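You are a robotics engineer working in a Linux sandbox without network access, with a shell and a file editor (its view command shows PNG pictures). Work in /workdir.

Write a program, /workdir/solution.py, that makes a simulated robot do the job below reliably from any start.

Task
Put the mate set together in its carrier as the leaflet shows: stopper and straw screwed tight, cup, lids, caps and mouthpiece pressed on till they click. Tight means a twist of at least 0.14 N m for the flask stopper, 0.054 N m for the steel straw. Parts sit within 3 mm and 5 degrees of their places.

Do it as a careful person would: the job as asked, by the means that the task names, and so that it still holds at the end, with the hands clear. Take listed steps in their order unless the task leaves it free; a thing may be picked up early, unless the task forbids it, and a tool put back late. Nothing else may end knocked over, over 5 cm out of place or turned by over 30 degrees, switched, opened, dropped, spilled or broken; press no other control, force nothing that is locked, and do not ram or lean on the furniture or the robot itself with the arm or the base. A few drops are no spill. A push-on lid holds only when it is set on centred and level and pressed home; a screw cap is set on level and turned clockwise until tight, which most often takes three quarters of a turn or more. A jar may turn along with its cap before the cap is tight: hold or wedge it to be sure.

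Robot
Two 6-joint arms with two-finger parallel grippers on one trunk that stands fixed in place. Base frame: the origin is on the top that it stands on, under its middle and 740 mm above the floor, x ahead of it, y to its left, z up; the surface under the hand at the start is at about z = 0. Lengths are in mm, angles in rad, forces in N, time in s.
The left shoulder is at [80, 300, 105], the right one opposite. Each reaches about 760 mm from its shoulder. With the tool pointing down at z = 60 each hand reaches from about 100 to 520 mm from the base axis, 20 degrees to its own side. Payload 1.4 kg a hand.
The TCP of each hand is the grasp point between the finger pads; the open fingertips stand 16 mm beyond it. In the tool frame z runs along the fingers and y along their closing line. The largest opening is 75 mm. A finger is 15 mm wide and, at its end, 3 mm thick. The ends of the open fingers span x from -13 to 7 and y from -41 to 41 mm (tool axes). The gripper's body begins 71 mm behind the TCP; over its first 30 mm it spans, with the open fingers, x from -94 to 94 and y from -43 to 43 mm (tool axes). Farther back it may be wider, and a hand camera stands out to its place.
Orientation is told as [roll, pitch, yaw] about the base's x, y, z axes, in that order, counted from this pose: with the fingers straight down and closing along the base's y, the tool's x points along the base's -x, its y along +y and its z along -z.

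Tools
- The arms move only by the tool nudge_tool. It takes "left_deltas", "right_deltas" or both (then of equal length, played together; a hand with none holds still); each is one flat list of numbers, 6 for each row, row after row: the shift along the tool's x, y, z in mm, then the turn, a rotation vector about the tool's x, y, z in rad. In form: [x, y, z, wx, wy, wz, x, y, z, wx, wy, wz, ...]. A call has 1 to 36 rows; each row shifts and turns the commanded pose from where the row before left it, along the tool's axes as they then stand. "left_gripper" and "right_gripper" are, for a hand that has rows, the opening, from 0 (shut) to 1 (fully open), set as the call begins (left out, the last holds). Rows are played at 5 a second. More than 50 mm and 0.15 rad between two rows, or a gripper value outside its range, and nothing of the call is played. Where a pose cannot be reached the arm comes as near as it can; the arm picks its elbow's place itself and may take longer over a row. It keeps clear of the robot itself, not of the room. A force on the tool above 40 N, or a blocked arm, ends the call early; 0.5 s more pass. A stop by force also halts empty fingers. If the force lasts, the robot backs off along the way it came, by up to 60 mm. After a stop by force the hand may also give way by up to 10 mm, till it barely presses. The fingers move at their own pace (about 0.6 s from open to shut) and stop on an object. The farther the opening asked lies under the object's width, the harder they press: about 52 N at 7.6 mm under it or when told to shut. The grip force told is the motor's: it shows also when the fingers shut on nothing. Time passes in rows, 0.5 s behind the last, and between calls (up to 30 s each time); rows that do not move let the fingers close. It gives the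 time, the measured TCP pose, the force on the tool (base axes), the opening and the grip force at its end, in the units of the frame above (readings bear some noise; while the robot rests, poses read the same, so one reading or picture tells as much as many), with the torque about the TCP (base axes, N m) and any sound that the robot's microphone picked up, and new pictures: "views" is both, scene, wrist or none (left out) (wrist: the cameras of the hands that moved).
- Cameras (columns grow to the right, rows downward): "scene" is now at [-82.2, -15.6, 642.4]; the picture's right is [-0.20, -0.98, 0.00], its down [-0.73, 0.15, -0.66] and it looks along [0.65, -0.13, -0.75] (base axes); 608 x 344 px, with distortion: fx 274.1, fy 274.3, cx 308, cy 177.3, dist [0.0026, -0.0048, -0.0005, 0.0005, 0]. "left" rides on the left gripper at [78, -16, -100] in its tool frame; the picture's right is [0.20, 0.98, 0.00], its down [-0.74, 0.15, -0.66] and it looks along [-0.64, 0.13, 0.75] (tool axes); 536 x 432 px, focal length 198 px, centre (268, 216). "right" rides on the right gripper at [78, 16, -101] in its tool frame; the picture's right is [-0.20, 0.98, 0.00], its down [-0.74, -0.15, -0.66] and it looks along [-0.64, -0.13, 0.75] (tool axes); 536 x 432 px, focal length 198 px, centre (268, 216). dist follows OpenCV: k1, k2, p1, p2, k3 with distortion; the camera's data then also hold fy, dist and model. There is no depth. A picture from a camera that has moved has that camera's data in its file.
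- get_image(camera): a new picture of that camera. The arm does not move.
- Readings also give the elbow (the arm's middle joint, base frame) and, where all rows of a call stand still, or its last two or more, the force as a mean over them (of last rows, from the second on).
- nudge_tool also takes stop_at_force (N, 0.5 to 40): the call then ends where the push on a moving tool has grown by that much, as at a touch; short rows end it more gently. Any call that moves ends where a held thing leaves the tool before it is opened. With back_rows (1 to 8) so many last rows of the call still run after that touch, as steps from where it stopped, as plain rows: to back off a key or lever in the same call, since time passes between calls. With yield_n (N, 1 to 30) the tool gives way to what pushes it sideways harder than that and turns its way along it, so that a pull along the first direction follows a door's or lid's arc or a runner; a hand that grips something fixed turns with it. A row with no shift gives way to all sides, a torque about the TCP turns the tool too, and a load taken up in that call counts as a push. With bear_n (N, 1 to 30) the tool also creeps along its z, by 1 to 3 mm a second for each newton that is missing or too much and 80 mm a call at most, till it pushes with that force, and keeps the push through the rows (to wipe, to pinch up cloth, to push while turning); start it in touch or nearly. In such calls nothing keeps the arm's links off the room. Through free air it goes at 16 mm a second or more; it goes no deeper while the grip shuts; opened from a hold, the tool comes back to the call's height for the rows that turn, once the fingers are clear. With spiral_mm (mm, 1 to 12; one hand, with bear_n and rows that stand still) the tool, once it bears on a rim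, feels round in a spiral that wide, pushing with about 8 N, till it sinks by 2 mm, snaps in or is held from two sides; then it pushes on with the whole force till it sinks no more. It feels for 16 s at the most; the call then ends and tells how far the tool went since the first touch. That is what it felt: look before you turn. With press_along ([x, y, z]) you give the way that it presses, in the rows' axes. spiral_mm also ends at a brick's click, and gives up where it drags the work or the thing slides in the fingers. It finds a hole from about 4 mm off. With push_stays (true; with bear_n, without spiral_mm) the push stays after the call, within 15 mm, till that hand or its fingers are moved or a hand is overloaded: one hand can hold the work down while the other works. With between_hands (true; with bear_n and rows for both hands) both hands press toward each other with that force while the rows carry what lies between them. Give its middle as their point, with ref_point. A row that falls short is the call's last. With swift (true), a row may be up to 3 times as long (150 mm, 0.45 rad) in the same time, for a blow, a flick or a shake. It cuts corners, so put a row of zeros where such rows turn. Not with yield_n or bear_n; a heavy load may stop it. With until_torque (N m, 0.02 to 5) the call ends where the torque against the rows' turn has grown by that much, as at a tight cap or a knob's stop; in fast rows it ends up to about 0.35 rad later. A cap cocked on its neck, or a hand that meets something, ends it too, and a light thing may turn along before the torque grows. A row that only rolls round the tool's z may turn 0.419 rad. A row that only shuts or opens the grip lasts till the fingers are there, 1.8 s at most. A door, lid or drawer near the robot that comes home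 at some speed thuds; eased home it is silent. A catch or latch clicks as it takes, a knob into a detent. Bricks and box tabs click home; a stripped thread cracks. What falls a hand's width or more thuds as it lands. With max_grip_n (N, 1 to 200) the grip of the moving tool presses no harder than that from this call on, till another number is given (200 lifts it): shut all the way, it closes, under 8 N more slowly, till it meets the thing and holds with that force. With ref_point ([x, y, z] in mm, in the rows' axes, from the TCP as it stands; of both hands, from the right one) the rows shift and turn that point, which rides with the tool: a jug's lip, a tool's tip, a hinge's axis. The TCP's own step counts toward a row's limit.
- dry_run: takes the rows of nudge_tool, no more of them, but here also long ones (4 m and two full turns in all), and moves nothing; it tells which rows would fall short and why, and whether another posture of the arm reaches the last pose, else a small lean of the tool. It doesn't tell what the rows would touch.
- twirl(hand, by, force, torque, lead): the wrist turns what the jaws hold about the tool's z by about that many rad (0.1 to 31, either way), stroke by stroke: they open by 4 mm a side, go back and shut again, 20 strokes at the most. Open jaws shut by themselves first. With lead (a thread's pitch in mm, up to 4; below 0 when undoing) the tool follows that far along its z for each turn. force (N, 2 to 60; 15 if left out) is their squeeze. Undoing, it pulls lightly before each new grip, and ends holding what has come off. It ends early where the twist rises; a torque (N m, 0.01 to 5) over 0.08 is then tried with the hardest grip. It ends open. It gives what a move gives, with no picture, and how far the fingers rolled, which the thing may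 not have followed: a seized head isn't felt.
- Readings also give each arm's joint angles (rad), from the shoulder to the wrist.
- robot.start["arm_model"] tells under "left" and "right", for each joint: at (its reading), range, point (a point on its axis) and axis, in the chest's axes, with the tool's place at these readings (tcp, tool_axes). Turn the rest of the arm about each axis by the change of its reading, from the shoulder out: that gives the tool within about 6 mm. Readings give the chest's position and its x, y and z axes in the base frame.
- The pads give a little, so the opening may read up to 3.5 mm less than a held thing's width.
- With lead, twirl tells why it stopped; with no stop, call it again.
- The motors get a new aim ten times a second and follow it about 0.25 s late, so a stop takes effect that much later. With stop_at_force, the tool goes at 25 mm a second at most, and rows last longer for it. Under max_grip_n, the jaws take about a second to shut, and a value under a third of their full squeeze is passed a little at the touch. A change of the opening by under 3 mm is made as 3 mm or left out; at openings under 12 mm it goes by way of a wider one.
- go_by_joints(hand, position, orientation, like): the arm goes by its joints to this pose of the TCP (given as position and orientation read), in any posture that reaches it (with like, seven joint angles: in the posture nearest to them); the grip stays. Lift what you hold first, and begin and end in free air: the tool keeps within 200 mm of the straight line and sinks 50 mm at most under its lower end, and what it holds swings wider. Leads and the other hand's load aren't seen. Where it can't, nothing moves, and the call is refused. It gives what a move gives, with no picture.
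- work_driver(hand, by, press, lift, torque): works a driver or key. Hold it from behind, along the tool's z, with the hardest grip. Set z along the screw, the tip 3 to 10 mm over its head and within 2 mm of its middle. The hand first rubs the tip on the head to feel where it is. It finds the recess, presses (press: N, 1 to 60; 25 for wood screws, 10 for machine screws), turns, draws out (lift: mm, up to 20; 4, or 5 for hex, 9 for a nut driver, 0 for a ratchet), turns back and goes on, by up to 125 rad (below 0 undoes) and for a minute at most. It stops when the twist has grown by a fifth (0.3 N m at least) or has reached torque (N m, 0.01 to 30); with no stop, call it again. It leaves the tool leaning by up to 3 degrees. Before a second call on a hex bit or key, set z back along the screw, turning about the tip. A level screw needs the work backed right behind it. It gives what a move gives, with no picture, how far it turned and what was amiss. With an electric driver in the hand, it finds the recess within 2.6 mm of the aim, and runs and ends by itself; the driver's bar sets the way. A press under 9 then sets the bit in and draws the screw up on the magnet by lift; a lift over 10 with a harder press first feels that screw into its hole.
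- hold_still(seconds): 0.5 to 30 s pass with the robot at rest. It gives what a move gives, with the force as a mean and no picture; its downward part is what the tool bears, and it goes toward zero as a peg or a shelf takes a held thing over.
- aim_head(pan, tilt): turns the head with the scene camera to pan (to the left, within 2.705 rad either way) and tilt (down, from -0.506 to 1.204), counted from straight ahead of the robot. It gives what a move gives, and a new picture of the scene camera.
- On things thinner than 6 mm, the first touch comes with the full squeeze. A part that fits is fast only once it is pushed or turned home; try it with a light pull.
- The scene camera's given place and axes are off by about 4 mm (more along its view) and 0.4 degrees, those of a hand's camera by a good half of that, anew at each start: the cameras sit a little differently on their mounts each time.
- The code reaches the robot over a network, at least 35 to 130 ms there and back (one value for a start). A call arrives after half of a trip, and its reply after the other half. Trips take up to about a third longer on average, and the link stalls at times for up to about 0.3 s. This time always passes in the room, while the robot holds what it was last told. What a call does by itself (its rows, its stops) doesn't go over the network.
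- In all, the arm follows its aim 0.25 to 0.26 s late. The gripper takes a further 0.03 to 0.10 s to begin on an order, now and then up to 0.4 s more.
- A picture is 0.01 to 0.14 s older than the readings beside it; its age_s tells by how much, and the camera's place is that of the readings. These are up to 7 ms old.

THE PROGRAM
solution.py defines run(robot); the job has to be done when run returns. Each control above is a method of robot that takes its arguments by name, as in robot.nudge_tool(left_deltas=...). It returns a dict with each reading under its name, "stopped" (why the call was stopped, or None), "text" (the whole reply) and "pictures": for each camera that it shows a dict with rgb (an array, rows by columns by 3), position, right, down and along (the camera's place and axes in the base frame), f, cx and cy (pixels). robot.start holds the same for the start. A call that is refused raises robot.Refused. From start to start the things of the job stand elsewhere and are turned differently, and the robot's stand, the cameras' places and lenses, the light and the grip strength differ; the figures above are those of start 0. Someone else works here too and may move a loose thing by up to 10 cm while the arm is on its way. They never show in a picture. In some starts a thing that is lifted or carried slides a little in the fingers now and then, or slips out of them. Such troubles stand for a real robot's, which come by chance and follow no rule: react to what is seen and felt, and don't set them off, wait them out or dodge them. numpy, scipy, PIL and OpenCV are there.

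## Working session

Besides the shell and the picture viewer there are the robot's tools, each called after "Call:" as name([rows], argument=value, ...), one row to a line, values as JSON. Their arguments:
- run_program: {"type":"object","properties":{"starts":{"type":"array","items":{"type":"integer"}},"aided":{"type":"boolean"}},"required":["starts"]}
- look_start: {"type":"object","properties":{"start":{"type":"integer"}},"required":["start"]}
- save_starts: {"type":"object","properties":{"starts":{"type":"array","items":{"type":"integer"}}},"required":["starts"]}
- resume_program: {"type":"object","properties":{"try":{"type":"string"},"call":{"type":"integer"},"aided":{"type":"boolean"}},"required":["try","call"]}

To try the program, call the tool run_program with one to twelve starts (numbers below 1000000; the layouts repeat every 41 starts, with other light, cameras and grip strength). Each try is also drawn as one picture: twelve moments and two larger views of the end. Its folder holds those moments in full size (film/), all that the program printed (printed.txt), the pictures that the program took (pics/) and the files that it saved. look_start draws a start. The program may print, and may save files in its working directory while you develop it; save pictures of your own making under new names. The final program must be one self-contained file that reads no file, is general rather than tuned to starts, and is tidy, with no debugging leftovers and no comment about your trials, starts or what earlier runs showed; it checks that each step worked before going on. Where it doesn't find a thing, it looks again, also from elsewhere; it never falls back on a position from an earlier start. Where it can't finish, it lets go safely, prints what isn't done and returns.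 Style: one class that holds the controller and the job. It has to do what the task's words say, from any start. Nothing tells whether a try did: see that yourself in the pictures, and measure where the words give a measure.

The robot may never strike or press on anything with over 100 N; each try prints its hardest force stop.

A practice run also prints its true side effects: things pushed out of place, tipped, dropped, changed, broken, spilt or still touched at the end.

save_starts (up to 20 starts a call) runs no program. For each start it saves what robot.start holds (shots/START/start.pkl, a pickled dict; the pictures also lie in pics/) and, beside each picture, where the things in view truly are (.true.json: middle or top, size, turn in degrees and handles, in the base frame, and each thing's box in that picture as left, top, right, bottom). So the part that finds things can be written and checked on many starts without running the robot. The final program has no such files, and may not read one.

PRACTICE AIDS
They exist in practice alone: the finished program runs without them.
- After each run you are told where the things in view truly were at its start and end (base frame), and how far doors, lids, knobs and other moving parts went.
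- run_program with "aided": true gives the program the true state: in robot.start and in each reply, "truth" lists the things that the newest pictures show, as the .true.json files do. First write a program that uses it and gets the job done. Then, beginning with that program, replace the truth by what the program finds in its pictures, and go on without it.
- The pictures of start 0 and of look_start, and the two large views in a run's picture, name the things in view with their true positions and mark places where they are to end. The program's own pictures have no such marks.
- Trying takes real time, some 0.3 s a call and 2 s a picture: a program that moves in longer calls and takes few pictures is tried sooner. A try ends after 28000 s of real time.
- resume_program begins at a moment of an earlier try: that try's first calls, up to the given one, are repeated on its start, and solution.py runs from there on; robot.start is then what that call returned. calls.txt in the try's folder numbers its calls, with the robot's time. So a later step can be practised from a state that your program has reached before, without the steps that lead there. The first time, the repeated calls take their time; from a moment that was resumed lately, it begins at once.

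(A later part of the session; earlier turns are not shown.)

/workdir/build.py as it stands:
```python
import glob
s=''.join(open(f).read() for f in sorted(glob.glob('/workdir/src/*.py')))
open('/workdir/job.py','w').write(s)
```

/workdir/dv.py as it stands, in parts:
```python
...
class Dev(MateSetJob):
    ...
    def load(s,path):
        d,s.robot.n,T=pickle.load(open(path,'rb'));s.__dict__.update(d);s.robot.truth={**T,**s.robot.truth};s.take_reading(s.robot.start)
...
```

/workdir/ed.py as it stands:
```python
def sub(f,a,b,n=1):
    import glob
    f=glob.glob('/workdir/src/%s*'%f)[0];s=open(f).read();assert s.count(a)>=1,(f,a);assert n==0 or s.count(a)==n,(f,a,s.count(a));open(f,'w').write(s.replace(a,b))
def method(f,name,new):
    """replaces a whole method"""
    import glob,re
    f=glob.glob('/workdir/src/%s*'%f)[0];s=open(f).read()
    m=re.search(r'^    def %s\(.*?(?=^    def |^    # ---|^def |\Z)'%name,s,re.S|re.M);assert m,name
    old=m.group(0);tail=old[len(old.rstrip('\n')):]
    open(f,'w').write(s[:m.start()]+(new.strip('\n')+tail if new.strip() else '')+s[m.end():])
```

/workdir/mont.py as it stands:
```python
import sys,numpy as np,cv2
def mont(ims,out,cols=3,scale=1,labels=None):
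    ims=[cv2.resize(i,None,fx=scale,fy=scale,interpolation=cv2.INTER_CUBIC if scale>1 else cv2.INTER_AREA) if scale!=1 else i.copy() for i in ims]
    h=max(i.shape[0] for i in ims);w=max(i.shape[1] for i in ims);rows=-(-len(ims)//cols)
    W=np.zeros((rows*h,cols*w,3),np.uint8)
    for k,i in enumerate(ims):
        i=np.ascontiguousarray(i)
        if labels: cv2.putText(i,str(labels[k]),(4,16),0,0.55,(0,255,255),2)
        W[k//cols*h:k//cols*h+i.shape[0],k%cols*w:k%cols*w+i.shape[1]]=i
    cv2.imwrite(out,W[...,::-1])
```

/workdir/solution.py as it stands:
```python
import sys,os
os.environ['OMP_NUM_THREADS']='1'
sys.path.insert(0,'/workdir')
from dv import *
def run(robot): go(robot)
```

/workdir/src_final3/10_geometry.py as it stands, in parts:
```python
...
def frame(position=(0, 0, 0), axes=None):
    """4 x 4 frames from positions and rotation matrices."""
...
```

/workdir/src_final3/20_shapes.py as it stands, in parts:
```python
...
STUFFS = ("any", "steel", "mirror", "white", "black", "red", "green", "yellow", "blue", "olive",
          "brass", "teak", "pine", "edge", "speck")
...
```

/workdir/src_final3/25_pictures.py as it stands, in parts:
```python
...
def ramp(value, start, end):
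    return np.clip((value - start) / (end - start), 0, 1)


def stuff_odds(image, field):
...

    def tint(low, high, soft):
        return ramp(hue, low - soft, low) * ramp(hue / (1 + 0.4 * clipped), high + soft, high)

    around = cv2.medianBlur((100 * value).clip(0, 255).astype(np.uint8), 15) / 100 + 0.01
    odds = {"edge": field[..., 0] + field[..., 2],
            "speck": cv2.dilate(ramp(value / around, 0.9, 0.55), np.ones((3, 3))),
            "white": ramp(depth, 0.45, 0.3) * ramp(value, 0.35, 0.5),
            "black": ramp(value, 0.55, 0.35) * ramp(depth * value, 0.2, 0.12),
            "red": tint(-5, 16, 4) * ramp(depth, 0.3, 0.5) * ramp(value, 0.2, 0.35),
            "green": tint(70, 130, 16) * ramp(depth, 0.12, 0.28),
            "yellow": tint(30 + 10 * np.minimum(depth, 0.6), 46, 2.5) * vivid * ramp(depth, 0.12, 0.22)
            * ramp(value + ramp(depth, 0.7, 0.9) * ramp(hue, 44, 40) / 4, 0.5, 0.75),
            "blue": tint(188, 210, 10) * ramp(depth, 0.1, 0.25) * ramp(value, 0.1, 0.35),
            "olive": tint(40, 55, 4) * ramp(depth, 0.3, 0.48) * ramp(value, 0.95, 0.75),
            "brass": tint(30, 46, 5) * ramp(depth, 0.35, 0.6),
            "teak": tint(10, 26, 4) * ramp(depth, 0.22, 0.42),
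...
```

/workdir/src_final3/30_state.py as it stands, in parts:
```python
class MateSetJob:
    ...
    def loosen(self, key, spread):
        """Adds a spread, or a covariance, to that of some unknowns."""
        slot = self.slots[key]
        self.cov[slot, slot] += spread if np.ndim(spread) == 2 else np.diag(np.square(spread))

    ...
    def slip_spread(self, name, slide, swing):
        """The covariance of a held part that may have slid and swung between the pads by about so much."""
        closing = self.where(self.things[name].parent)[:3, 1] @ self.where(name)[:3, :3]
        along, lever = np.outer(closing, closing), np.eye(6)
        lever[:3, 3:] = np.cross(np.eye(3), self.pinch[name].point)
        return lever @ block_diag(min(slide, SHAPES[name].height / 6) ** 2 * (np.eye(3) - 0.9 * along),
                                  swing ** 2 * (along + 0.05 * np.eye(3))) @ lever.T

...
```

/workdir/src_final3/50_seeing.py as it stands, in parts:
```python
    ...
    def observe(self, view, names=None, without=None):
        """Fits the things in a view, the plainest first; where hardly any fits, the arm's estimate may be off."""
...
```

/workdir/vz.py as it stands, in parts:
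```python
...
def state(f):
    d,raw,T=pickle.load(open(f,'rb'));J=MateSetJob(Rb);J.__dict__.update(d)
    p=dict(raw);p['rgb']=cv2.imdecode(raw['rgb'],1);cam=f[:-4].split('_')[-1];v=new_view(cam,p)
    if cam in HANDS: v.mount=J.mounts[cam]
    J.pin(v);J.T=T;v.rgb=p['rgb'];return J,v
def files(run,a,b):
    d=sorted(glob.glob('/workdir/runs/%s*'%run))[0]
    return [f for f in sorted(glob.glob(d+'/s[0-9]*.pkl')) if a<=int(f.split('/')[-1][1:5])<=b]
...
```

Call:
run_program(starts=[618], aided=true)

```text
start 618: the program ran to its end; ended at 1528 s after 735 calls; force stops 0; side effects: none; picture: runs/054_start618/film.png
truly, at the start (base frame, mm): mate carrier middle [198.0, 5.0, 37.0], turned -101.0 degrees; red flask middle [377.0, 179.0, 93.0], turned -144.0 degrees; yerba tin middle [476.0, 186.0, 50.0], turned 151.0 degrees; sugar tin middle [607.0, -330.0, 39.0], turned -83.0 degrees; wooden mate cup middle [354.0, -86.0, 44.0], turned -97.0 degrees; straw filter middle [461.0, -186.0, 26.0], turned -174.0 degrees; flask stopper middle [469.0, -135.0, 16.0], turned -109.0 degrees; steel flask cup middle [373.0, 413.0, 27.0], turned 161.0 degrees; green pouring lid middle [547.0, 366.0, 21.0], turned 98.0 degrees; green spout cap middle [371.0, 97.0, 9.0], turned 152.0 degrees; yellow pouring lid middle [551.0, -508.0, 21.0], turned -58.0 degrees; yellow spout cap middle [421.0, -437.0, 9.0], turned 142.0 degrees; steel straw middle [361.0, -218.0, 72.0], turned -67.0 degrees; blue mouthpiece middle [380.0, -264.0, 42.0], turned -67.0 degrees; straw holder middle [361.0, -218.0, 20.0], turned 23.0 degrees; leaflet middle [663.0, 26.0, 133.0], turned -85.0 degrees
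truly, at the end (base frame, mm): mate carrier middle [198.0, 5.0, 37.0], turned -101.0 degrees; red flask middle [223.0, 127.0, 107.0], turned -170.0 degrees; yerba tin middle [208.0, 50.0, 64.0], turned 49.0 degrees; sugar tin middle [194.0, -18.0, 53.0], turned -15.0 degrees; wooden mate cup middle [180.0, -87.0, 58.0], turned -117.0 degrees; straw filter middle [170.0, -139.0, 40.0], turned -103.0 degrees; flask stopper middle [501.0, -129.0, 16.0], turned -108.0 degrees; steel flask cup middle [373.0, 413.0, 27.0], turned 161.0 degrees; green pouring lid middle [547.0, 366.0, 21.0], turned 98.0 degrees; green spout cap middle [371.0, 97.0, 9.0], turned 152.0 degrees; yellow pouring lid middle [551.0, -508.0, 21.0], turned -58.0 degrees; yellow spout cap middle [421.0, -437.0, 9.0], turned 142.0 degrees; steel straw middle [170.0, -139.0, 122.0], turned -6.0 degrees; blue mouthpiece middle [380.0, -264.0, 42.0], turned -67.0 degrees
Setback: the stopper does not show in the fingers.
Setback: the stopper does not show in the fingers.
Setback: the stopper does not show in the fingers.
Setback: the stopper does not show in the fingers.
Setback: the stopper does not show in the fingers.
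Setback: the stopper does not show in the fingers.
Setback: the stopper does not show in the fingers.
Setback: the stopper does not show in the fingers.
Setback: the stopper does not show in the fingers.
Not done: stopper, yellow lid, green lid, steel cup, mouthpiece, yellow cap, green cap (the stopper does not show in the fingers).
```

```bash
cd /workdir && cp job.py solution.py && grep -n -A8 "ASSEMBLE stopper" runs/054_start618/log.txt | head -40 | cut -c1-200; cat vz.py; cat rp.py
```

```text
118:396 ASSEMBLE stopper
119-    397 plan right merit 13.1 [ 462.93 -137.88   32.69    0.38    0.6 ] [222.8  120.98 217.58   1.4    0.6 ] flask 0.1s
120-    401 settle 2 calls miss 0.72 lag [-1.  5.  6. -7. -4. -1.]
121-    403 settle 1 calls miss 0.92 lag [-1.  5.  6. -7. -4. -1.]
122-    406 settle 1 calls miss 0.47 lag [-1.  5.  6. -7. -4. -1.]
123-    410 unshown stopper
124-410 SETBACK stopper : the stopper does not show in the fingers |  | missed {'stopper'}
125-    413 unshown stopper
126-    415 settle 2 calls miss 0.96 lag [ 0. 12. -5. -1. -2. -3.]
--
140:432 ASSEMBLE stopper
141-    433 plan right merit 13.1 [ 467.04 -136.25   33.17    0.38    0.6 ] [222.78 120.9  217.59   1.4    0.6 ] flask 0.1s
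142-    437 settle 2 calls miss 0.91 lag [-3. 10. -0. -5. -4. -0.]
143-    439 settle 1 calls miss 0.67 lag [-3. 10. -0. -5. -4. -0.]
144-    442 settle 1 calls miss 0.66 lag [-3. 10. -0. -5. -4. -0.]
145-    446 unshown stopper
146-446 SETBACK stopper : the stopper does not show in the fingers |  | missed {'stopper'}
147-    449 unshown stopper
148-    450 settle 1 calls miss 0.85 lag [0. 0. 0. 0. 0. 0.]
--
162:468 ASSEMBLE stopper
163-    469 plan right merit 13.1 [ 470.37 -135.51   33.18    0.38    0.6 ] [222.71 120.83 217.59   1.4    0.6 ] flask 0.1s
164-    473 settle 2 calls miss 1.07 lag [ -4.   5.   7. -13.  -3.   1.]
165-    476 settle 2 calls miss 0.67 lag [-4.  7.  4. -5. -8.  1.]
166-    480 settle 2 calls miss 0.21 lag [-1.  5.  3. -6. -4.  3.]
167-    484 unshown stopper
168-484 SETBACK stopper : the stopper does not show in the fingers |  | missed {'stopper'}
169-    487 unshown stopper
170-    488 settle 1 calls miss 1.91 lag [0. 0. 0. 0. 0. 0.]
--
184:506 ASSEMBLE stopper
185-    507 plan right merit 13.1 [ 475.12 -133.66   32.98    0.38    0.6 ] [222.64 120.83 217.59   1.4    0.6 ] flask 0.1s
186-    511 settle 2 calls miss 0.76 lag [-3.  7.  3. -6. -7.  2.]
187-    513 settle 1 calls miss 0.59 lag [-3.  7.  3. -6. -7.  2.]
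188-    518 settle 3 calls miss 1.70 lag [ -5.   9.   6. -11.  -6.   1.]
189-    522 unshown stopper
190-522 SETBACK stopper : the stopper does not show in the fingers |  | missed {'stopper'}
191-    525 unshown stopper
192-    527 settle 2 calls miss 1.97 lag [ -4.   9.   2. -11. -11.   6.]
--
"""vz.py RUN a b name [cols] [half]: crops round a thing, with the state's outline before the fit, and the truth"""
import sys,glob
from dv import *
from mont import mont
class Rb: start=pickle.load(open('/workdir/shots/0/start.pkl','rb'));Refused=Exception
def state(f):
    d,raw,T=pickle.load(open(f,'rb'));J=MateSetJob(Rb);J.__dict__.update(d)
    p=dict(raw);p['rgb']=cv2.imdecode(raw['rgb'],1);cam=f[:-4].split('_')[-1];v=new_view(cam,p)
    if cam in HANDS: v.mount=J.mounts[cam]
    J.pin(v);J.T=T;v.rgb=p['rgb'];return J,v
def files(run,a,b):
    d=sorted(glob.glob('/workdir/runs/%s*'%run))[0]
    return [f for f in sorted(glob.glob(d+'/s[0-9]*.pkl')) if a<=int(f.split('/')[-1][1:5])<=b]
def ck(run,n):
    J=MateSetJob(Rb);d,_,J.T=pickle.load(open(sorted(glob.glob('/workdir/runs/%s*/ck_%d.pkl'%(run,n)))[0],'rb'));J.__dict__.update(d);J.robot=Rb;return J
if __name__=='__main__':
    name=sys.argv[4];cols=int(sys.argv[5]) if len(sys.argv)>5 else 5;h=int(sys.argv[6]) if len(sys.argv)>6 else 50;ims=[];L=[]
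    for f in files(sys.argv[1],int(sys.argv[2]),int(sys.argv[3])):
        J,v=state(f)
        if name not in J.things: continue
        c=to_local(v.lens,to_world(J.where(name),[[0,0,SHAPES[name].height/2]]))
        if not in_picture(v,c)[0]: continue
        c=pixels(v,c)[0];k=150/h;M=np.array([[k,0,150-k*c[0]],[0,k,150-k*c[1]]]);im=cv2.warpAffine(v.rgb,M,(300,300),flags=cv2.INTER_CUBIC)
        F=J.fit(v,name)
        if F:
            for p,a in zip(F.trace.at,F.agreeing): cv2.circle(im,tuple((M@[*p,1]).round().astype(int).tolist()),1,(0,255,0) if a>.5 else (255,0,0),-1)
        if v.camera in HANDS: im=im[::-1,::-1].copy()
        ims.append(im);L.append(f.split('/')[-1][2:-4]+(' %.2f'%F.support if F else '')+(' t%d'%J.T[name]['tilt'] if name in J.T else ''))
    mont(ims,'v/a.png',cols,1,L)
import sys,re,glob
d=sorted(glob.glob('runs/%s*'%sys.argv[1]))[0];a,b=int(sys.argv[2]),int(sys.argv[3]);H=sys.argv[4:] or ['left','right']
for l in open(d+'/replies.txt'):
    n=int(l.split()[0])
    if a<=n<=b:
        head,rest=l.split(' | ',1);kv=rest.strip().split(' ; ')
        o=[head.replace('nudge_tool ','').replace('_deltas','').replace("'",'').replace('_gripper','G')]
        for x in kv:
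            for h in H:
                for k,s in(('_position','p'),('_orientation','o'),('_ft_force','F'),('_opening','op'),('_joint angles','q')):
                    if x.startswith(h+k) and (h in head or len(H)==1): o.append(s+x[len(h+k):].replace(', ',' '))
            if not x.startswith(('left_','right_','t ','stopped None','stops so')): o.append(x[:160])
        print(' '.join(o))
```

```bash
cd /workdir && python vz.py 054 401 432 stopper 5 45 && grep -n "stopper" runs/054_start618/fits.txt | sed -n 1,200p | awk '$1+0>=0' | grep -o "^[0-9]*:[0-9]* [a-z]*\|stopper:[^ ]*" | paste - - | tail -60 | head -30 | column -c 200
```

```text
bash: column: command not found
```

View /workdir/v/a.png

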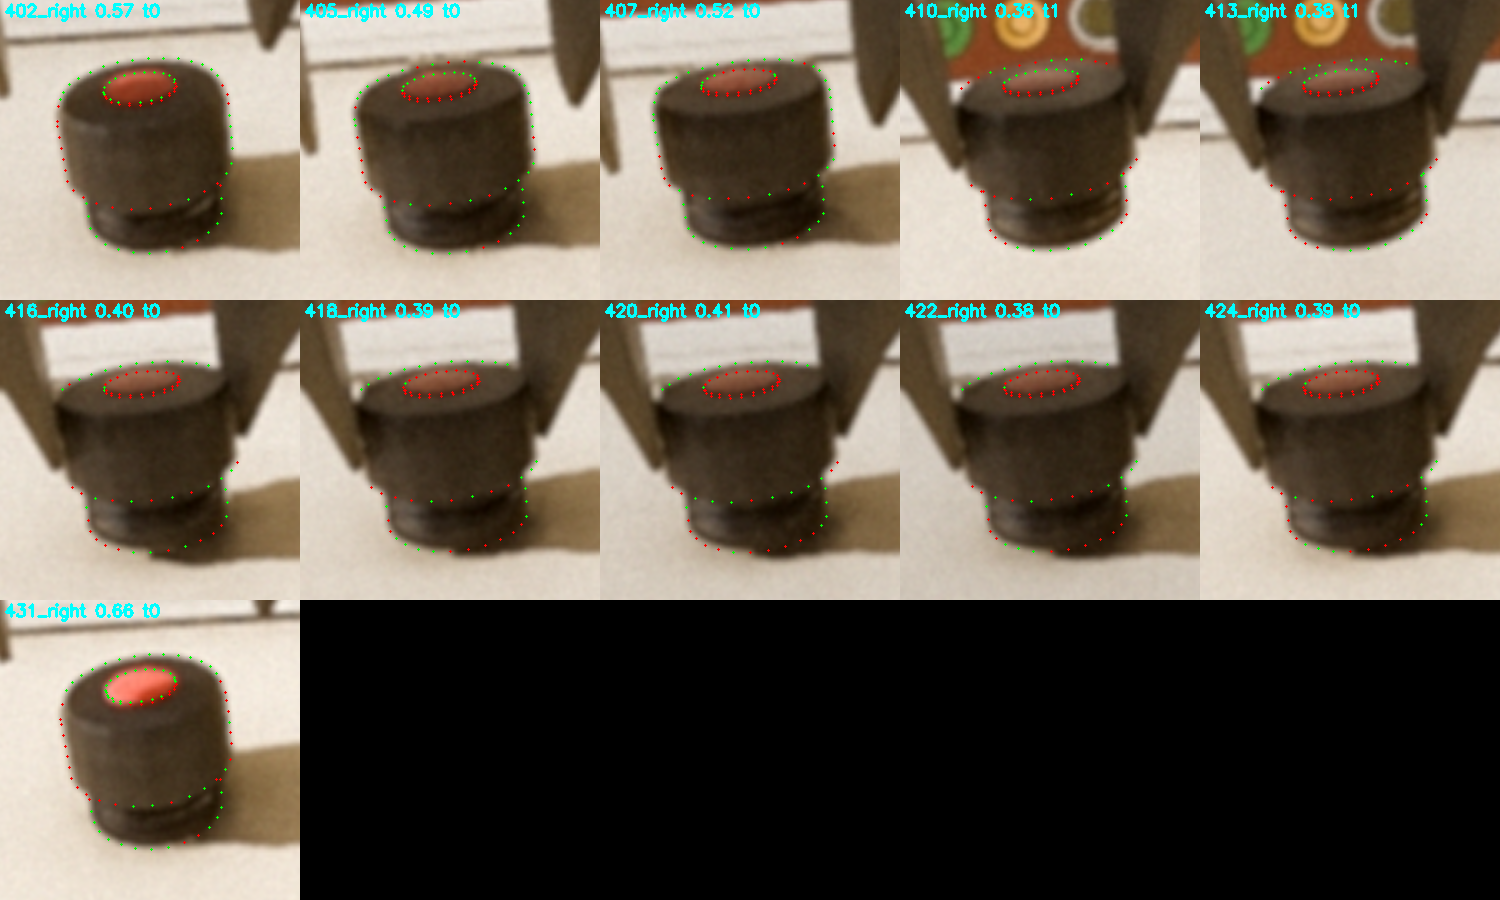

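```bash
cd /workdir && cat > /tmp/s1.py <<'E'
import sys; sys.path.insert(0,'/workdir')
from vz import *
ims=[]
for f in files('054',410,416)[::2]+files('054',402,402):
    J,v=state(f);F=J.fit(v,'stopper');tr=F.trace
    c=tr.at.mean(0);k=4;M=np.array([[k,0,150-k*c[0]],[0,k,150-k*c[1]]])
    w=lambda im:cv2.warpAffine(im,M,(300,300),flags=cv2.INTER_NEAREST)[::-1,::-1]
    ims+=[w(v.rgb).copy()]+[np.dstack([w(v.odds[STUFFS.index(s)])]*3) for s in('black','red')]
    print(f[-14:],F.count,F.support)
    for pair in np.unique(tr.stuffs,axis=0):
        r=(tr.stuffs==pair).all(1);print('  ',[STUFFS[i] for i in pair],r.sum(),F.agreeing[r].mean().round(2))
    im=v.rgb.astype(float);print('  pale',np.median(im.reshape(-1,3),0),'stopper',im[int(c[1]),int(c[0])])
mont(ims,'v/a.png',3,1)
E
python /tmp/s1.py; grep -n -A12 '"stopper"' src/20_shapes.py | head -60; grep -n "^STUFFS" -A3 src/*.py
```

```text
0410_right.pkl 75 0.36248098496766396
   ['any', 'black'] 5 0.28
   ['black', 'any'] 39 0.44
   ['red', 'any'] 11 0.75
   ['red', 'black'] 10 0.01
   ['red', 'red'] 10 0.02
  pale [201. 181. 157.] stopper [43. 30. 16.]
0416_right.pkl 73 0.40144829738475135
   ['any', 'black'] 4 0.42
   ['black', 'any'] 38 0.66
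   ['red', 'any'] 11 0.21
   ['red', 'black'] 10 0.01
   ['red', 'red'] 10 0.0
  pale [206. 181. 151.] stopper [48. 34. 20.]
0402_right.pkl 91 0.5728664552228279
   ['any', 'black'] 10 0.48
   ['black', 'any'] 50 0.61
   ['red', 'any'] 11 0.99
   ['red', 'black'] 10 0.02
   ['red', 'red'] 10 0.55
  pale [199. 178. 152.] stopper [51. 38. 24.]
165:    "stopper": shape(
166-        [(0, 0, "black"), (15.3, 0, "black"), (15.3, 13, "black"), (18.7, 13, "black"), (18.7, 26.5, "black"),
167-         (17.5, 30, "black"), (7.9, 30, "red"), (7.9, 30.6, "red"), (0, 30.6)],
168-        probe=("red", (0, 0, 30), (8, 8), 0)),
169-    "green cap": cap("green", 13.35, 9.7),
170-    "yellow cap": cap("yellow", 11, 7.2),
171-    "steel cup": shape(
172-        socket(23, 45, "black")
173-        + [(29, 0, "black"), (29, 3.8, "steel"), (29, 48.2, "steel"), (26, 52.6, "mirror"), (0, 52.6)],
174-        probe=("edge", (0, 0, 51), (27.5, 27.5), 0)),
175-    "filter": shape(
176-        [(0, 38, "steel"), (6.95, 38, "steel"), (6.95, 50.8, "steel"), (6.1, 51.6, "steel"), (4.05, 51.6, "black"),
177-         (4.05, 42, "any"), (0, 42)],
--
192:         ("sugar tin", "yellow lid", "yellow cap"), ("stopper",), ("steel cup",), ("filter",), ("mouthpiece",))
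193-LANDMARKS = [name for group in ALIKE[:-3] for name in group]
194-SURE, FOUND, SEEN, GONE = 0.72, 0.6, 0.3, 0.22
195-TOUR = np.array([[330, 200, 250, -0.6, 0.5], [330, 90, 250, -1.3, 0.55], [380, 260, 250, 0.35, 0.62],
196-                 [290, 480, 250, 0.55, 0.5]])
197-PARK = np.array([50, 785, 290, 1.6, 1.1])
198-TABLE = np.array([[x, y, 20] for x in range(130, 680, 60) for y in range(-690, 700, 60)], float)
199-
200-
201-def contours(form, eye):
202-    """The edge samples of a shape that face an eye, given in the shape's frame, with its turned part's silhouette."""
203-    samples = [form.edges]
204-    out = unit(eye * [1, 1, 0])
src/20_shapes.py:4:STUFFS = ("any", "steel", "mirror", "white", "black", "red", "green", "yellow", "blue", "olive",
src/20_shapes.py-5-          "brass", "teak", "pine", "edge", "speck")
src/20_shapes.py-6-
src/20_shapes.py-7-
```

View /workdir/v/a.png

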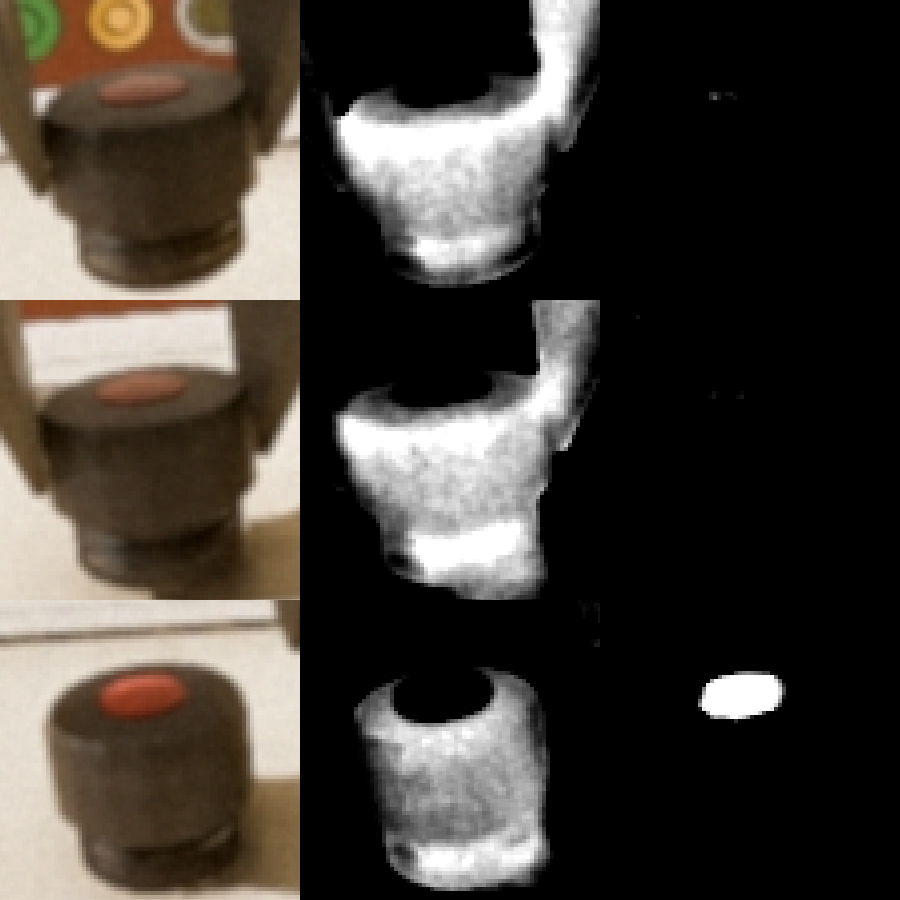

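```bash
cd /workdir && for r in $(ls runs | cut -c1-3 | sort -u); do n=$(ls runs/${r}_*/s0*.pkl 2>/dev/null | wc -l); [ $n -gt 0 ] && echo -n "$r:$(ls -d runs/${r}_* | wc -l)/$n "; done; echo; nproc; df -h /workdir | tail -1; sed -n 1,125p src/20_shapes.py
```

```text
038:8/2301 040:1/163 042:12/3158 043:1/4 044:12/3325 045:12/3339 049:3/782 050:1/1 051:1/67 052:12/3146 054:1/250 
2
/dev/vda        252G   20G   62G  25% /

# -------------------------------------------------------------------------------------------------------- the things

STUFFS = ("any", "steel", "mirror", "white", "black", "red", "green", "yellow", "blue", "olive",
          "brass", "teak", "pine", "edge", "speck")


def edge_samples(points, tangents, normals, inward, stuffs, marked):
    """Rows of point, tangent, normal and way into each of the two faces, their stuffs, and whether the crease shows."""
    kinds = [STUFFS.index(stuff) for stuff in stuffs]
    columns = [points, tangents, normals[0], inward[0], normals[1], inward[1], kinds, [marked]]
    return np.concatenate([np.broadcast_to(c, (len(points), np.shape(c)[-1])) for c in columns], 1)


def ring_samples(before, at, after, stuffs, centre=(0, 0, 0)):
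    """Samples of the circle at a corner (radius, height) of an outline that has the material on its left."""
    angle = np.linspace(0, 2 * np.pi, int(14 + 0.9 * at[0]), endpoint=False) + at[1]
    out = np.c_[np.cos(angle), np.sin(angle), 0 * angle]
    first, second = unit(np.subtract(at, before)), unit(np.subtract(after, at))
    return edge_samples(centre + at[0] * out + at[1] * UP, np.cross(UP, out),
                        [way[1] * out - way[0] * UP for way in (first, second)],
                        [way[0] * out + way[1] * UP for way in (-first, second)],
                        stuffs, first @ second < 0.3 or stuffs[0] != stuffs[1])


def block_samples(points, stuff, pitch):
    """Samples of the edges of the convex hull of the points."""
    hull = ConvexHull(points)
    samples = []
    for face, (triangle, neighbours) in enumerate(zip(hull.simplices, hull.neighbors)):
        for k, other in enumerate(neighbours):
            normals = hull.equations[[face, other], :3]
            if other > face and normals[0] @ normals[1] < 0.98:
                a, b = points[np.delete(triangle, k)]
                count = int(np.linalg.norm(b - a) / pitch) + 1
                inward = unit(normals * (normals[0] @ normals[1]) - normals[::-1])
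                spots = a + (b - a) * (np.arange(count)[:, None] + 0.5) / count
                sharp = normals[0] @ normals[1] < 0.3
                samples.append(edge_samples(spots, unit(b - a), normals, inward, (stuff, stuff), sharp))
    return np.concatenate(samples)


def border_samples(path, normal, stuffs, pitch):
    """Samples of a path on a face with this normal that has the first stuff on its left, the second on its right."""
    samples = []
    for a, b in zip(np.array(path[:-1], float), np.array(path[1:], float)):
        count, left = int(np.linalg.norm(b - a) / pitch), unit(np.cross(normal, b - a))
        points = a + (b - a) * (np.arange(count)[:, None] + 1) / (count + 1)
        samples.append(edge_samples(points, unit(b - a), [normal, normal], [left, -left], stuffs, True))
    return np.concatenate(samples)


def patch_samples(t, length, width, stuffs, pitch):
    """Samples of a rectangle of these half sides in the plane of the frame t, with the first stuff inside."""
    path = to_world(t, [[x * length, y * width, 0] for x, y in ((1, 1), (-1, 1), (-1, -1), (1, -1), (1, 1))])
    return border_samples(path, t[:3, 2], stuffs, pitch)


def planes_of(points):
    return np.unique(ConvexHull(points).equations.round(6), axis=0)


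def shape(outline=(), blocks=(), stuff="any", marks=(), pitch=9.0, prisms=None, probe=None):
    """A thing made of a turned part, outlined by rows (radius, height, stuff from there on), and of convex blocks."""
    profile = np.array([row[:2] for row in outline], float).reshape(-1, 2)
    samples = list(marks) + [ring_samples(a[:2], b[:2], c[:2], (a[2], b[2]))
                             for a, b, c in zip(outline, outline[1:], outline[2:])
                             if b[2] != "any" or min(a[0], c[0]) > 0]
    solids = [planes_of(block) for block in blocks]
    for block in blocks:
        rows = block_samples(block, stuff, pitch)
        for planes in solids:
            for face in (6, 12):
                probes = rows[:, :3] + 0.3 * rows[:, face:face + 3] + rows[:, face + 3:face + 6]
                rows = rows[(probes @ planes[:, :3].T + planes[:, 3]).max(1) > 0]
        samples.append(rows)
    edges = np.concatenate(samples)
    radius, height = np.hypot(edges[:, 0], edges[:, 1]).max(), edges[:, 2].max()
    return SimpleNamespace(
        profile=profile, stuffs=[row[2] for row in outline[:-1]], blocks=blocks, solids=solids, edges=edges,
        radius=radius, height=height, probe=probe, prisms=prisms or [prism(0, 0, height, radius)])


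def plate(planes, outline):
    """The corners of an upright plate at these x, with an outline of rows (half width, height)."""
    return np.array([[x, side * y, z] for x in planes for side in (1, -1) for y, z in outline], float)


def tin(colour, radius, height, label, bore):
    return shape([(0, 0, "steel"), (radius, 0, "steel"), (radius, 5.5, colour), (radius, label[0], "white"),
                  (radius, label[1], colour), (radius, height - 6, "steel"), (radius, height - 1.2, "steel"),
                  (radius - 1, height - 0.2, "steel"), (bore + 0.7, height - 0.2, "steel"),
                  (bore, height - 1.2, "mirror"), (bore, height - 20, "any"), (0, height - 20)],
                 probe=(colour, (0, 0, 22), (0.7 * radius,) * 2, radius))


def lid(colour, radius, shoulder, spout):
    return shape([(0, 0, colour), (radius - 3.5, 0, colour), (radius - 3.5, 6, colour), (radius, 6, colour),
                  (radius, 16.1, colour), (shoulder, 28.1, colour), (spout, 28.1, colour), (spout, 39.2, colour),
                  (spout - 1, 40.2, colour), (spout - 2.1, 40.2, "any"), (spout - 2.1, 25, "any"), (0, 25)],
                 probe=(colour, (0, 0, 16), (radius,) * 2, 0))


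def socket(bore, depth, stuff):
    """The start of the outline of a part that is open below."""
    return [(0, depth, "any"), (bore, depth, "any"), (bore, 0, stuff)]


def cap(colour, radius, bore):
    return shape(socket(bore, 11, colour)
                 + [(radius, 0, colour), (radius, 15.3, colour), (radius - 1.5, 16.8, colour), (0, 16.8)],
                 probe=(colour, (0, 0, 9), (radius,) * 2, 0))


def open_fingers(side):
    """The outline of the open fingers as their own camera sees it."""
    lines = [([[-4.3, -36.6, 12.9], [-28.3, -37.5, -14.1], [-43.3, -38.1, -33.1]], -1),
             ([[7.7, -39.8, 9.9], [7.7, -43.9, -13.1], [8.7, -57.2, -48.1]], 1),
             ([[-4.3, 36.7, 12.9], [-28.3, 37.7, -14.1], [-43.3, 38.7, -33.1]], 1),
             ([[7.7, 40.1, 9.9], [7.7, 44.2, -13.1], [8.7, 57.8, -48.1]], -1)]
    marks = []
    for line, way in lines:
        line, inward = np.multiply(line, [1, -side, 1]), [0, -side * way, 0]
        for a, b in zip(line, line[1:]):
            points = np.linspace(a, b, 12)[1:-1]
```

```bash
cd /workdir && cat > sup.py <<'E'
"""sup.py index | eval TAG [names]: support of held parts in logged views"""
import sys,os; os.environ['OMP_NUM_THREADS']='1'
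from vz import *
from multiprocessing import Pool
cv2.setNumThreads(1)
def index(d):
    out=[];by={}
    for f in sorted(glob.glob(d+'/s[0-9]*.pkl')):
        cam=f[:-4].split('_')[-1]
        if cam not in HANDS: continue
        try: D,_,T=pickle.load(open(f,'rb'))
        except Exception as e: continue
        for n,t in D['things'].items():
            if t.parent in HANDS and n in PARTS: by.setdefault((n,t.parent==cam),[]).append(f)
    for (n,own),fs in by.items():
        for f in ([fs[0],fs[-2]] if own and len(fs)>2 else fs[len(fs)//2:][:1]): out.append((f,n,own))
    return out
def one(c):
    f,n,own=c
    try: J,v=state(f)
    except Exception as e: return None
    J.rng=np.random.default_rng(0);J.observe(v,without=n);J.loosen(n,J.slip_spread(n,1,.02))
    F=J.fit(v,n);r=[F.support,F.count] if F else [np.nan,0]
    keep=J.things[n].local
    for sh in([0,0,-9],[7,0,6]):
        J.things[n].local=keep@frame(sh);G=J.fit(v,n);r.append(G.support*(np.linalg.norm((G.seen_at-F.seen_at)[:3,3])>4) if G and F else 0)
    return r
if __name__=='__main__':
    if sys.argv[1]=='index':
        C=sum(Pool(2).map(index,[d for r in('042','044','045','052','054') for d in sorted(glob.glob('runs/%s_*'%r))]),[]);pickle.dump(C,open('/tmp/supC.pkl','wb'));print(len(C))
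    else:
        C=[c for c in pickle.load(open('/tmp/supC.pkl','rb')) if len(sys.argv)<4 or c[1] in sys.argv[3:]];R=Pool(2).map(one,C,8)
        pickle.dump((C,R),open('/tmp/sup_%s.pkl'%sys.argv[2],'wb'))
        for n in PARTS:
            for own in(True,False):
                a=np.array([r for c,r in zip(C,R) if r and c[1]==n and c[2]==own and r[1]>15])
                if len(a): print('%-11s %s n%3d cnt %3d sup'%(n,'own' if own else 'oth',len(a),np.median(a[:,1])),np.percentile(a[:,0],[0,3,10,50,90]).round(2),'<.55: %2d'%(a[:,0]<.55).sum(),'| false',np.percentile(a[:,2:].max(1),[50,90,100]).round(2),'>.5:',(a[:,2:].max(1)>.5).sum())
E
time python sup.py index && time timeout 560 python sup.py eval base stopper
```

```text
1829
stopper     own n 98 cnt  74 sup [0.37 0.48 0.58 0.75 0.83] <.55:  7 | false [0.24 0.33 0.48] >.5: 0
stopper     oth n 38 cnt  58 sup [0.57 0.57 0.64 0.78 0.89] <.55:  0 | false [0.35 0.56 0.68] >.5: 7
real	0m27.780s
user	0m3.415s
sys	0m3.042s

real	0m20.858s
user	0m38.944s
sys	0m0.491s
```

```bash
cd /workdir && time timeout 570 python sup.py eval base
```

```text
sugar tin   own n 98 cnt 134 sup [0.3  0.6  0.65 0.75 0.79] <.55:  2 | false [0.36 0.45 0.64] >.5: 2
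sugar tin   oth n 48 cnt 104 sup [0.68 0.71 0.75 0.81 0.87] <.55:  0 | false [0.52 0.76 0.8 ] >.5: 25
yerba tin   own n 98 cnt 158 sup [0.56 0.65 0.69 0.75 0.81] <.55:  0 | false [0.39 0.47 0.56] >.5: 3
yerba tin   oth n 45 cnt 123 sup [0.63 0.64 0.7  0.79 0.88] <.55:  0 | false [0.44 0.59 0.76] >.5: 11
flask       own n 98 cnt 138 sup [0.32 0.57 0.69 0.78 0.85] <.55:  3 | false [0.54 0.67 0.79] >.5: 66
flask       oth n 48 cnt  83 sup [0.54 0.6  0.65 0.75 0.83] <.55:  1 | false [0.62 0.71 0.75] >.5: 43
filter      own n 98 cnt  50 sup [0.51 0.56 0.65 0.8  0.92] <.55:  2 | false [0.47 0.73 0.87] >.5: 40
filter      oth n 39 cnt  41 sup [0.55 0.61 0.68 0.78 0.88] <.55:  1 | false [0.65 0.73 0.78] >.5: 33
mate cup    own n 98 cnt 121 sup [0.44 0.54 0.59 0.73 0.82] <.55:  5 | false [0.33 0.45 0.53] >.5: 3
mate cup    oth n 48 cnt  62 sup [0.51 0.55 0.57 0.76 0.89] <.55:  2 | false [0.55 0.67 0.78] >.5: 34
straw       own n 98 cnt  90 sup [0.38 0.68 0.7  0.79 0.85] <.55:  2 | false [0.5  0.55 0.77] >.5: 46
straw       oth n 45 cnt  47 sup [0.63 0.65 0.69 0.82 0.91] <.55:  0 | false [0.59 0.76 0.93] >.5: 36
stopper     own n 98 cnt  74 sup [0.37 0.48 0.58 0.75 0.83] <.55:  7 | false [0.24 0.33 0.48] >.5: 0
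stopper     oth n 38 cnt  58 sup [0.57 0.57 0.64 0.78 0.89] <.55:  0 | false [0.35 0.56 0.68] >.5: 7
yellow lid  own n 96 cnt  80 sup [0.62 0.67 0.69 0.79 0.89] <.55:  0 | false [0.35 0.44 0.55] >.5: 2
yellow lid  oth n 43 cnt  45 sup [0.58 0.58 0.66 0.85 0.95] <.55:  0 | false [0.58 0.82 0.93] >.5: 27
green lid   own n 96 cnt  91 sup [0.61 0.66 0.7  0.81 0.88] <.55:  0 | false [0.35 0.47 0.56] >.5: 6
green lid   oth n 41 cnt  72 sup [0.46 0.57 0.64 0.74 0.84] <.55:  1 | false [0.39 0.72 0.87] >.5: 12
steel cup   own n 96 cnt  86 sup [0.69 0.77 0.8  0.85 0.89] <.55:  0 | false [0.34 0.4  0.48] >.5: 0
steel cup   oth n 41 cnt  80 sup [0.64 0.65 0.67 0.81 0.88] <.55:  0 | false [0.36 0.45 0.85] >.5: 3
mouthpiece  own n 89 cnt  18 sup [0.53 0.6  0.68 0.83 0.92] <.55:  1 | false [0.34 0.45 0.59] >.5: 3
mouthpiece  oth n 20 cnt  19 sup [0.69 0.69 0.71 0.88 0.95] <.55:  0 | false [0.58 0.79 0.91] >.5: 11
yellow cap  own n 85 cnt  17 sup [0.71 0.82 0.86 0.94 1.  ] <.55:  0 | false [0.47 0.86 0.95] >.5: 42
yellow cap  oth n 43 cnt  20 sup [0.53 0.74 0.82 0.93 1.  ] <.55:  1 | false [0.45 0.89 0.98] >.5: 15
green cap   own n 96 cnt  20 sup [0.73 0.87 0.92 0.99 1.  ] <.55:  0 | false [0.39 0.55 0.86] >.5: 18
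green cap   oth n 39 cnt  23 sup [0.56 0.64 0.75 0.9  0.99] <.55:  0 | false [0.5  0.85 0.93] >.5: 20
real	4m47.170s
user	9m20.291s
sys	0m6.549s
```

```bash
cd /workdir && cat > supv.py <<'E'
import sys
from vz import *
C,R=pickle.load(open('/tmp/sup_%s.pkl'%sys.argv[1],'rb'));lim=float(sys.argv[2]);ims=[];L=[]
for (f,n,own),r in zip(C,R):
    if r and r[1]>15 and r[0]<lim and own and (len(sys.argv)<4 or n in sys.argv[3:]):
        J,v=state(f);J.rng=np.random.default_rng(0);J.observe(v,without=n);J.loosen(n,J.slip_spread(n,1,.02));F=J.fit(v,n)
        lo,hi=F.trace.at.min(0),F.trace.at.max(0);c=(lo+hi)/2;k=200/(hi-lo).max();M=np.array([[k,0,115-k*c[0]],[0,k,115-k*c[1]]]);im=cv2.warpAffine(v.rgb,M,(230,230),flags=cv2.INTER_CUBIC)
        for p,a in zip(F.trace.at,F.agreeing): cv2.circle(im,tuple((M@[*p,1]).round().astype(int).tolist()),1,(0,255,0) if a>.5 else (255,0,0),-1)
        ims.append(im[::-1,::-1].copy());L.append(f.split('/')[1].replace('_start','/')+' '+f.split('/')[-1][2:5]+' %.2f'%F.support)
mont(ims,'v/a.png',6,1,L)
E
python supv.py base 0.55
```

```text
(no output)
```

View /workdir/v/a.png

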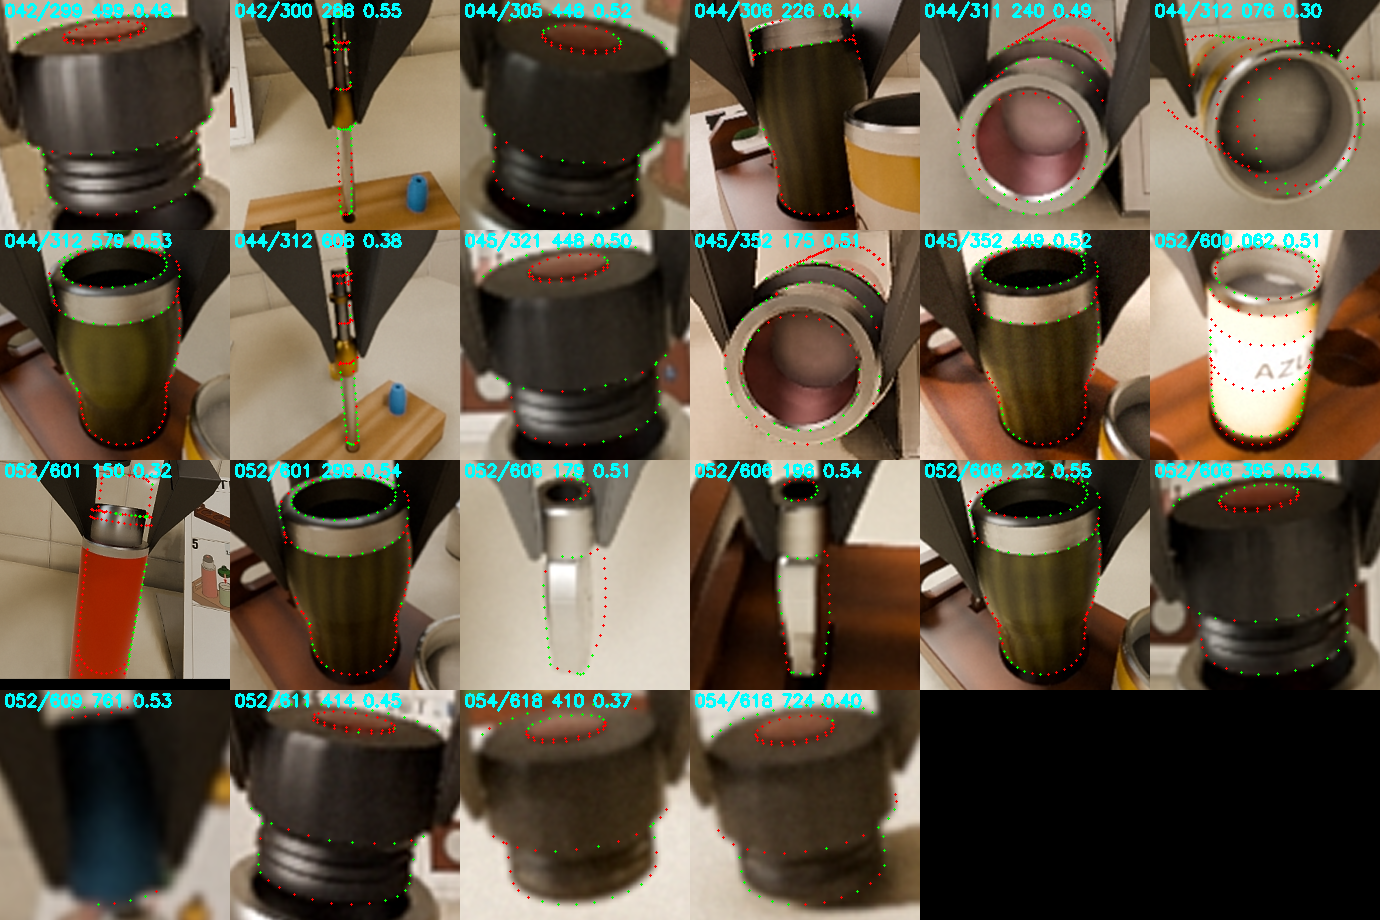

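```bash
cd /workdir && cp -r src src_final3_bak 2>/dev/null; python - <<'E'
from ed import *
sub('20','(17.5, 30, "black"), (7.9, 30, "red"), (7.9, 30.6, "red"), (0, 30.6)],','(17.5, 30, "black"), (7.9, 30.3, "red"), (0, 30.6)],')
E
python build.py && python sup.py eval v1 stopper && cat src/30_state.py | head -70
```

```text
stopper     own n 98 cnt  62 sup [0.36 0.53 0.61 0.8  0.89] <.55:  4 | false [0.28 0.36 0.6 ] >.5: 1
stopper     oth n 38 cnt  53 sup [0.62 0.63 0.69 0.8  0.88] <.55:  0 | false [0.41 0.63 0.91] >.5: 8

class MateSetJob:
    """The controller and the job."""

    def __init__(self, robot):
        self.robot = robot
        self.rng = np.random.default_rng(0)
        self.mean, self.cov, self.slots = np.zeros(0), np.zeros((0, 0)), {}
        self.things, self.sounds, self.views, self.way_back = {}, set(), [], None
        self.missed, self.strayed, self.fallen = set(), set(), set()
        self.left, self.fastened, self.reason, self.caution = list(PARTS), set(), None, CAUTION
        self.pinch = {name: part.pinch for name, part in PARTS.items()}
        self.joints, self.opening, self.aim, self.mounts = {}, {}, {}, {}
        self.lag = {hand: np.zeros(6) for hand in HANDS}
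        for hand in HANDS:
            self.add_unknowns((hand, "offset"), np.array([1.3, 1.2, 1.5, 2.0, 1.0, 2.5]) * DEG)
            self.add_unknowns((hand, "sag"), np.array([0, 0.25, 0.5, 0.6, 0.2, 0]) * DEG)
            self.add_unknowns((hand, "play"), PLAY)
            self.add_unknowns((hand, "base"), [7, 7, 7])
            self.add_unknowns((hand, "camera"), [1.7, 1.7, 2.9] + [0.18 * DEG] * 3)
        self.add_unknowns(("scene", "camera"), [4, 4, 7] + [0.45 * DEG] * 3)
        self.take_reading(robot.start)
        for hand in HANDS:
            self.aim[hand] = self.read_frame(hand)

    # ------------------------------------------------------------------------------------------------- the estimate

    def add_unknowns(self, key, spread):
        """Gives the filter unknowns with mean zero and this spread, in place of earlier ones under the same key."""
        if key not in self.slots:
            self.slots[key] = slice(len(self.mean), len(self.mean) + len(spread))
            self.mean, self.cov = np.pad(self.mean, (0, len(spread))), np.pad(self.cov, (0, len(spread)))
        slot = self.slots[key]
        self.mean[slot] = self.cov[slot, :] = self.cov[:, slot] = 0
        self.loosen(key, spread)

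    def loosen(self, key, spread):
        """Adds a spread, or a covariance, to that of some unknowns."""
        slot = self.slots[key]
        self.cov[slot, slot] += spread if np.ndim(spread) == 2 else np.diag(np.square(spread))

    def loosen_stack(self, name):
        """Allows for the part at the bottom of a stack having shifted or leaned; with the straw on, it leans far."""
        while name in PARTS and name in self.things and self.things[name].parent != "carrier":
            name = self.things[name].parent
        if name in PARTS and name in self.things:
            lean = 0.008 if name != "filter" else 0.05 if "straw" in self.fastened else 0.02
            self.loosen(name, [0.5, 0.5, 0.3, lean, lean, 0])

    def slip_spread(self, name, slide, swing):
        """The covariance of a held part that may have slid and swung between the pads by about so much."""
        closing = self.where(self.things[name].parent)[:3, 1] @ self.where(name)[:3, :3]
        along, lever = np.outer(closing, closing), np.eye(6)
        lever[:3, 3:] = np.cross(np.eye(3), self.pinch[name].point)
        return lever @ block_diag(min(slide, SHAPES[name].height / 6) ** 2 * (np.eye(3) - 0.9 * along),
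                                  swing ** 2 * (along + 0.05 * np.eye(3))) @ lever.T

    def unknowns(self, key, state=None):
        return (self.mean if state is None else state)[..., self.slots[key]]

    def put(self, name, t, spread, parent=None):
        """Records that a thing is at the frame t and moves with the parent, a hand or another thing."""
        self.things[name] = SimpleNamespace(parent=parent, local=np.linalg.inv(self.where(parent)) @ t)
        self.add_unknowns(name, spread)
        self.missed.discard(name)
        self.fallen.discard(name)

    def twin(self):
        """A copy of the job whose estimate can be changed apart from this one."""
        twin = copy.copy(self)
```

```bash
cd /workdir && grep -n '"black"' src/*.py | cut -c1-150; python - <<'E'
from ed import *
sub('25','ramp(depth * value, 0.2, 0.12)','ramp(depth * value, 0.27, 0.15)')
E
python build.py && python sup.py eval v2 stopper && python /tmp/s1.py
```

```text
src/20_shapes.py:4:STUFFS = ("any", "steel", "mirror", "white", "black", "red", "green", "yellow", "blue", "olive",
src/20_shapes.py:149:        marks=[patch_samples(frame([0, 49.8, 29.6]), 5.8, 12.8, ("black", "pine"), 3)],
src/20_shapes.py:166:        [(0, 0, "black"), (15.3, 0, "black"), (15.3, 13, "black"), (18.7, 13, "black"), (18.7, 26.5, "black"),
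src/20_shapes.py:167:         (17.5, 30, "black"), (7.9, 30.3, "red"), (0, 30.6)],
src/20_shapes.py:172:        socket(23, 45, "black")
src/20_shapes.py:173:        + [(29, 0, "black"), (29, 3.8, "steel"), (29, 48.2, "steel"), (26, 52.6, "mirror"), (0, 52.6)],
src/20_shapes.py:176:        [(0, 38, "steel"), (6.95, 38, "steel"), (6.95, 50.8, "steel"), (6.1, 51.6, "steel"), (4.05, 51.6, "black"),
src/22_parts.py:105:    "stopper": fallen("black", 17, [76, 90, 180]), "steel cup": fallen("speck", 26),
src/25_pictures.py:34:            "black": ramp(value, 0.55, 0.35) * ramp(depth * value, 0.2, 0.12),
stopper     own n 98 cnt  62 sup [0.46 0.55 0.62 0.81 0.89] <.55:  4 | false [0.28 0.37 0.6 ] >.5: 1
stopper     oth n 38 cnt  53 sup [0.63 0.64 0.7  0.8  0.89] <.55:  0 | false [0.42 0.66 0.93] >.5: 9
0410_right.pkl 63 0.4325976405862383
   ['any', 'black'] 3 0.55
   ['black', 'any'] 39 0.54
   ['red', 'black'] 21 0.22
  pale [201. 181. 157.] stopper [52. 37. 23.]
0416_right.pkl 61 0.4931612423098357
   ['any', 'black'] 2 0.49
   ['black', 'any'] 38 0.72
   ['red', 'black'] 21 0.08
  pale [206. 181. 151.] stopper [52. 38. 22.]
0402_right.pkl 79 0.5791322512056346
   ['any', 'black'] 8 0.43
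   ['black', 'any'] 50 0.7
   ['red', 'black'] 21 0.35
  pale [199. 178. 152.] stopper [55. 40. 23.]
```

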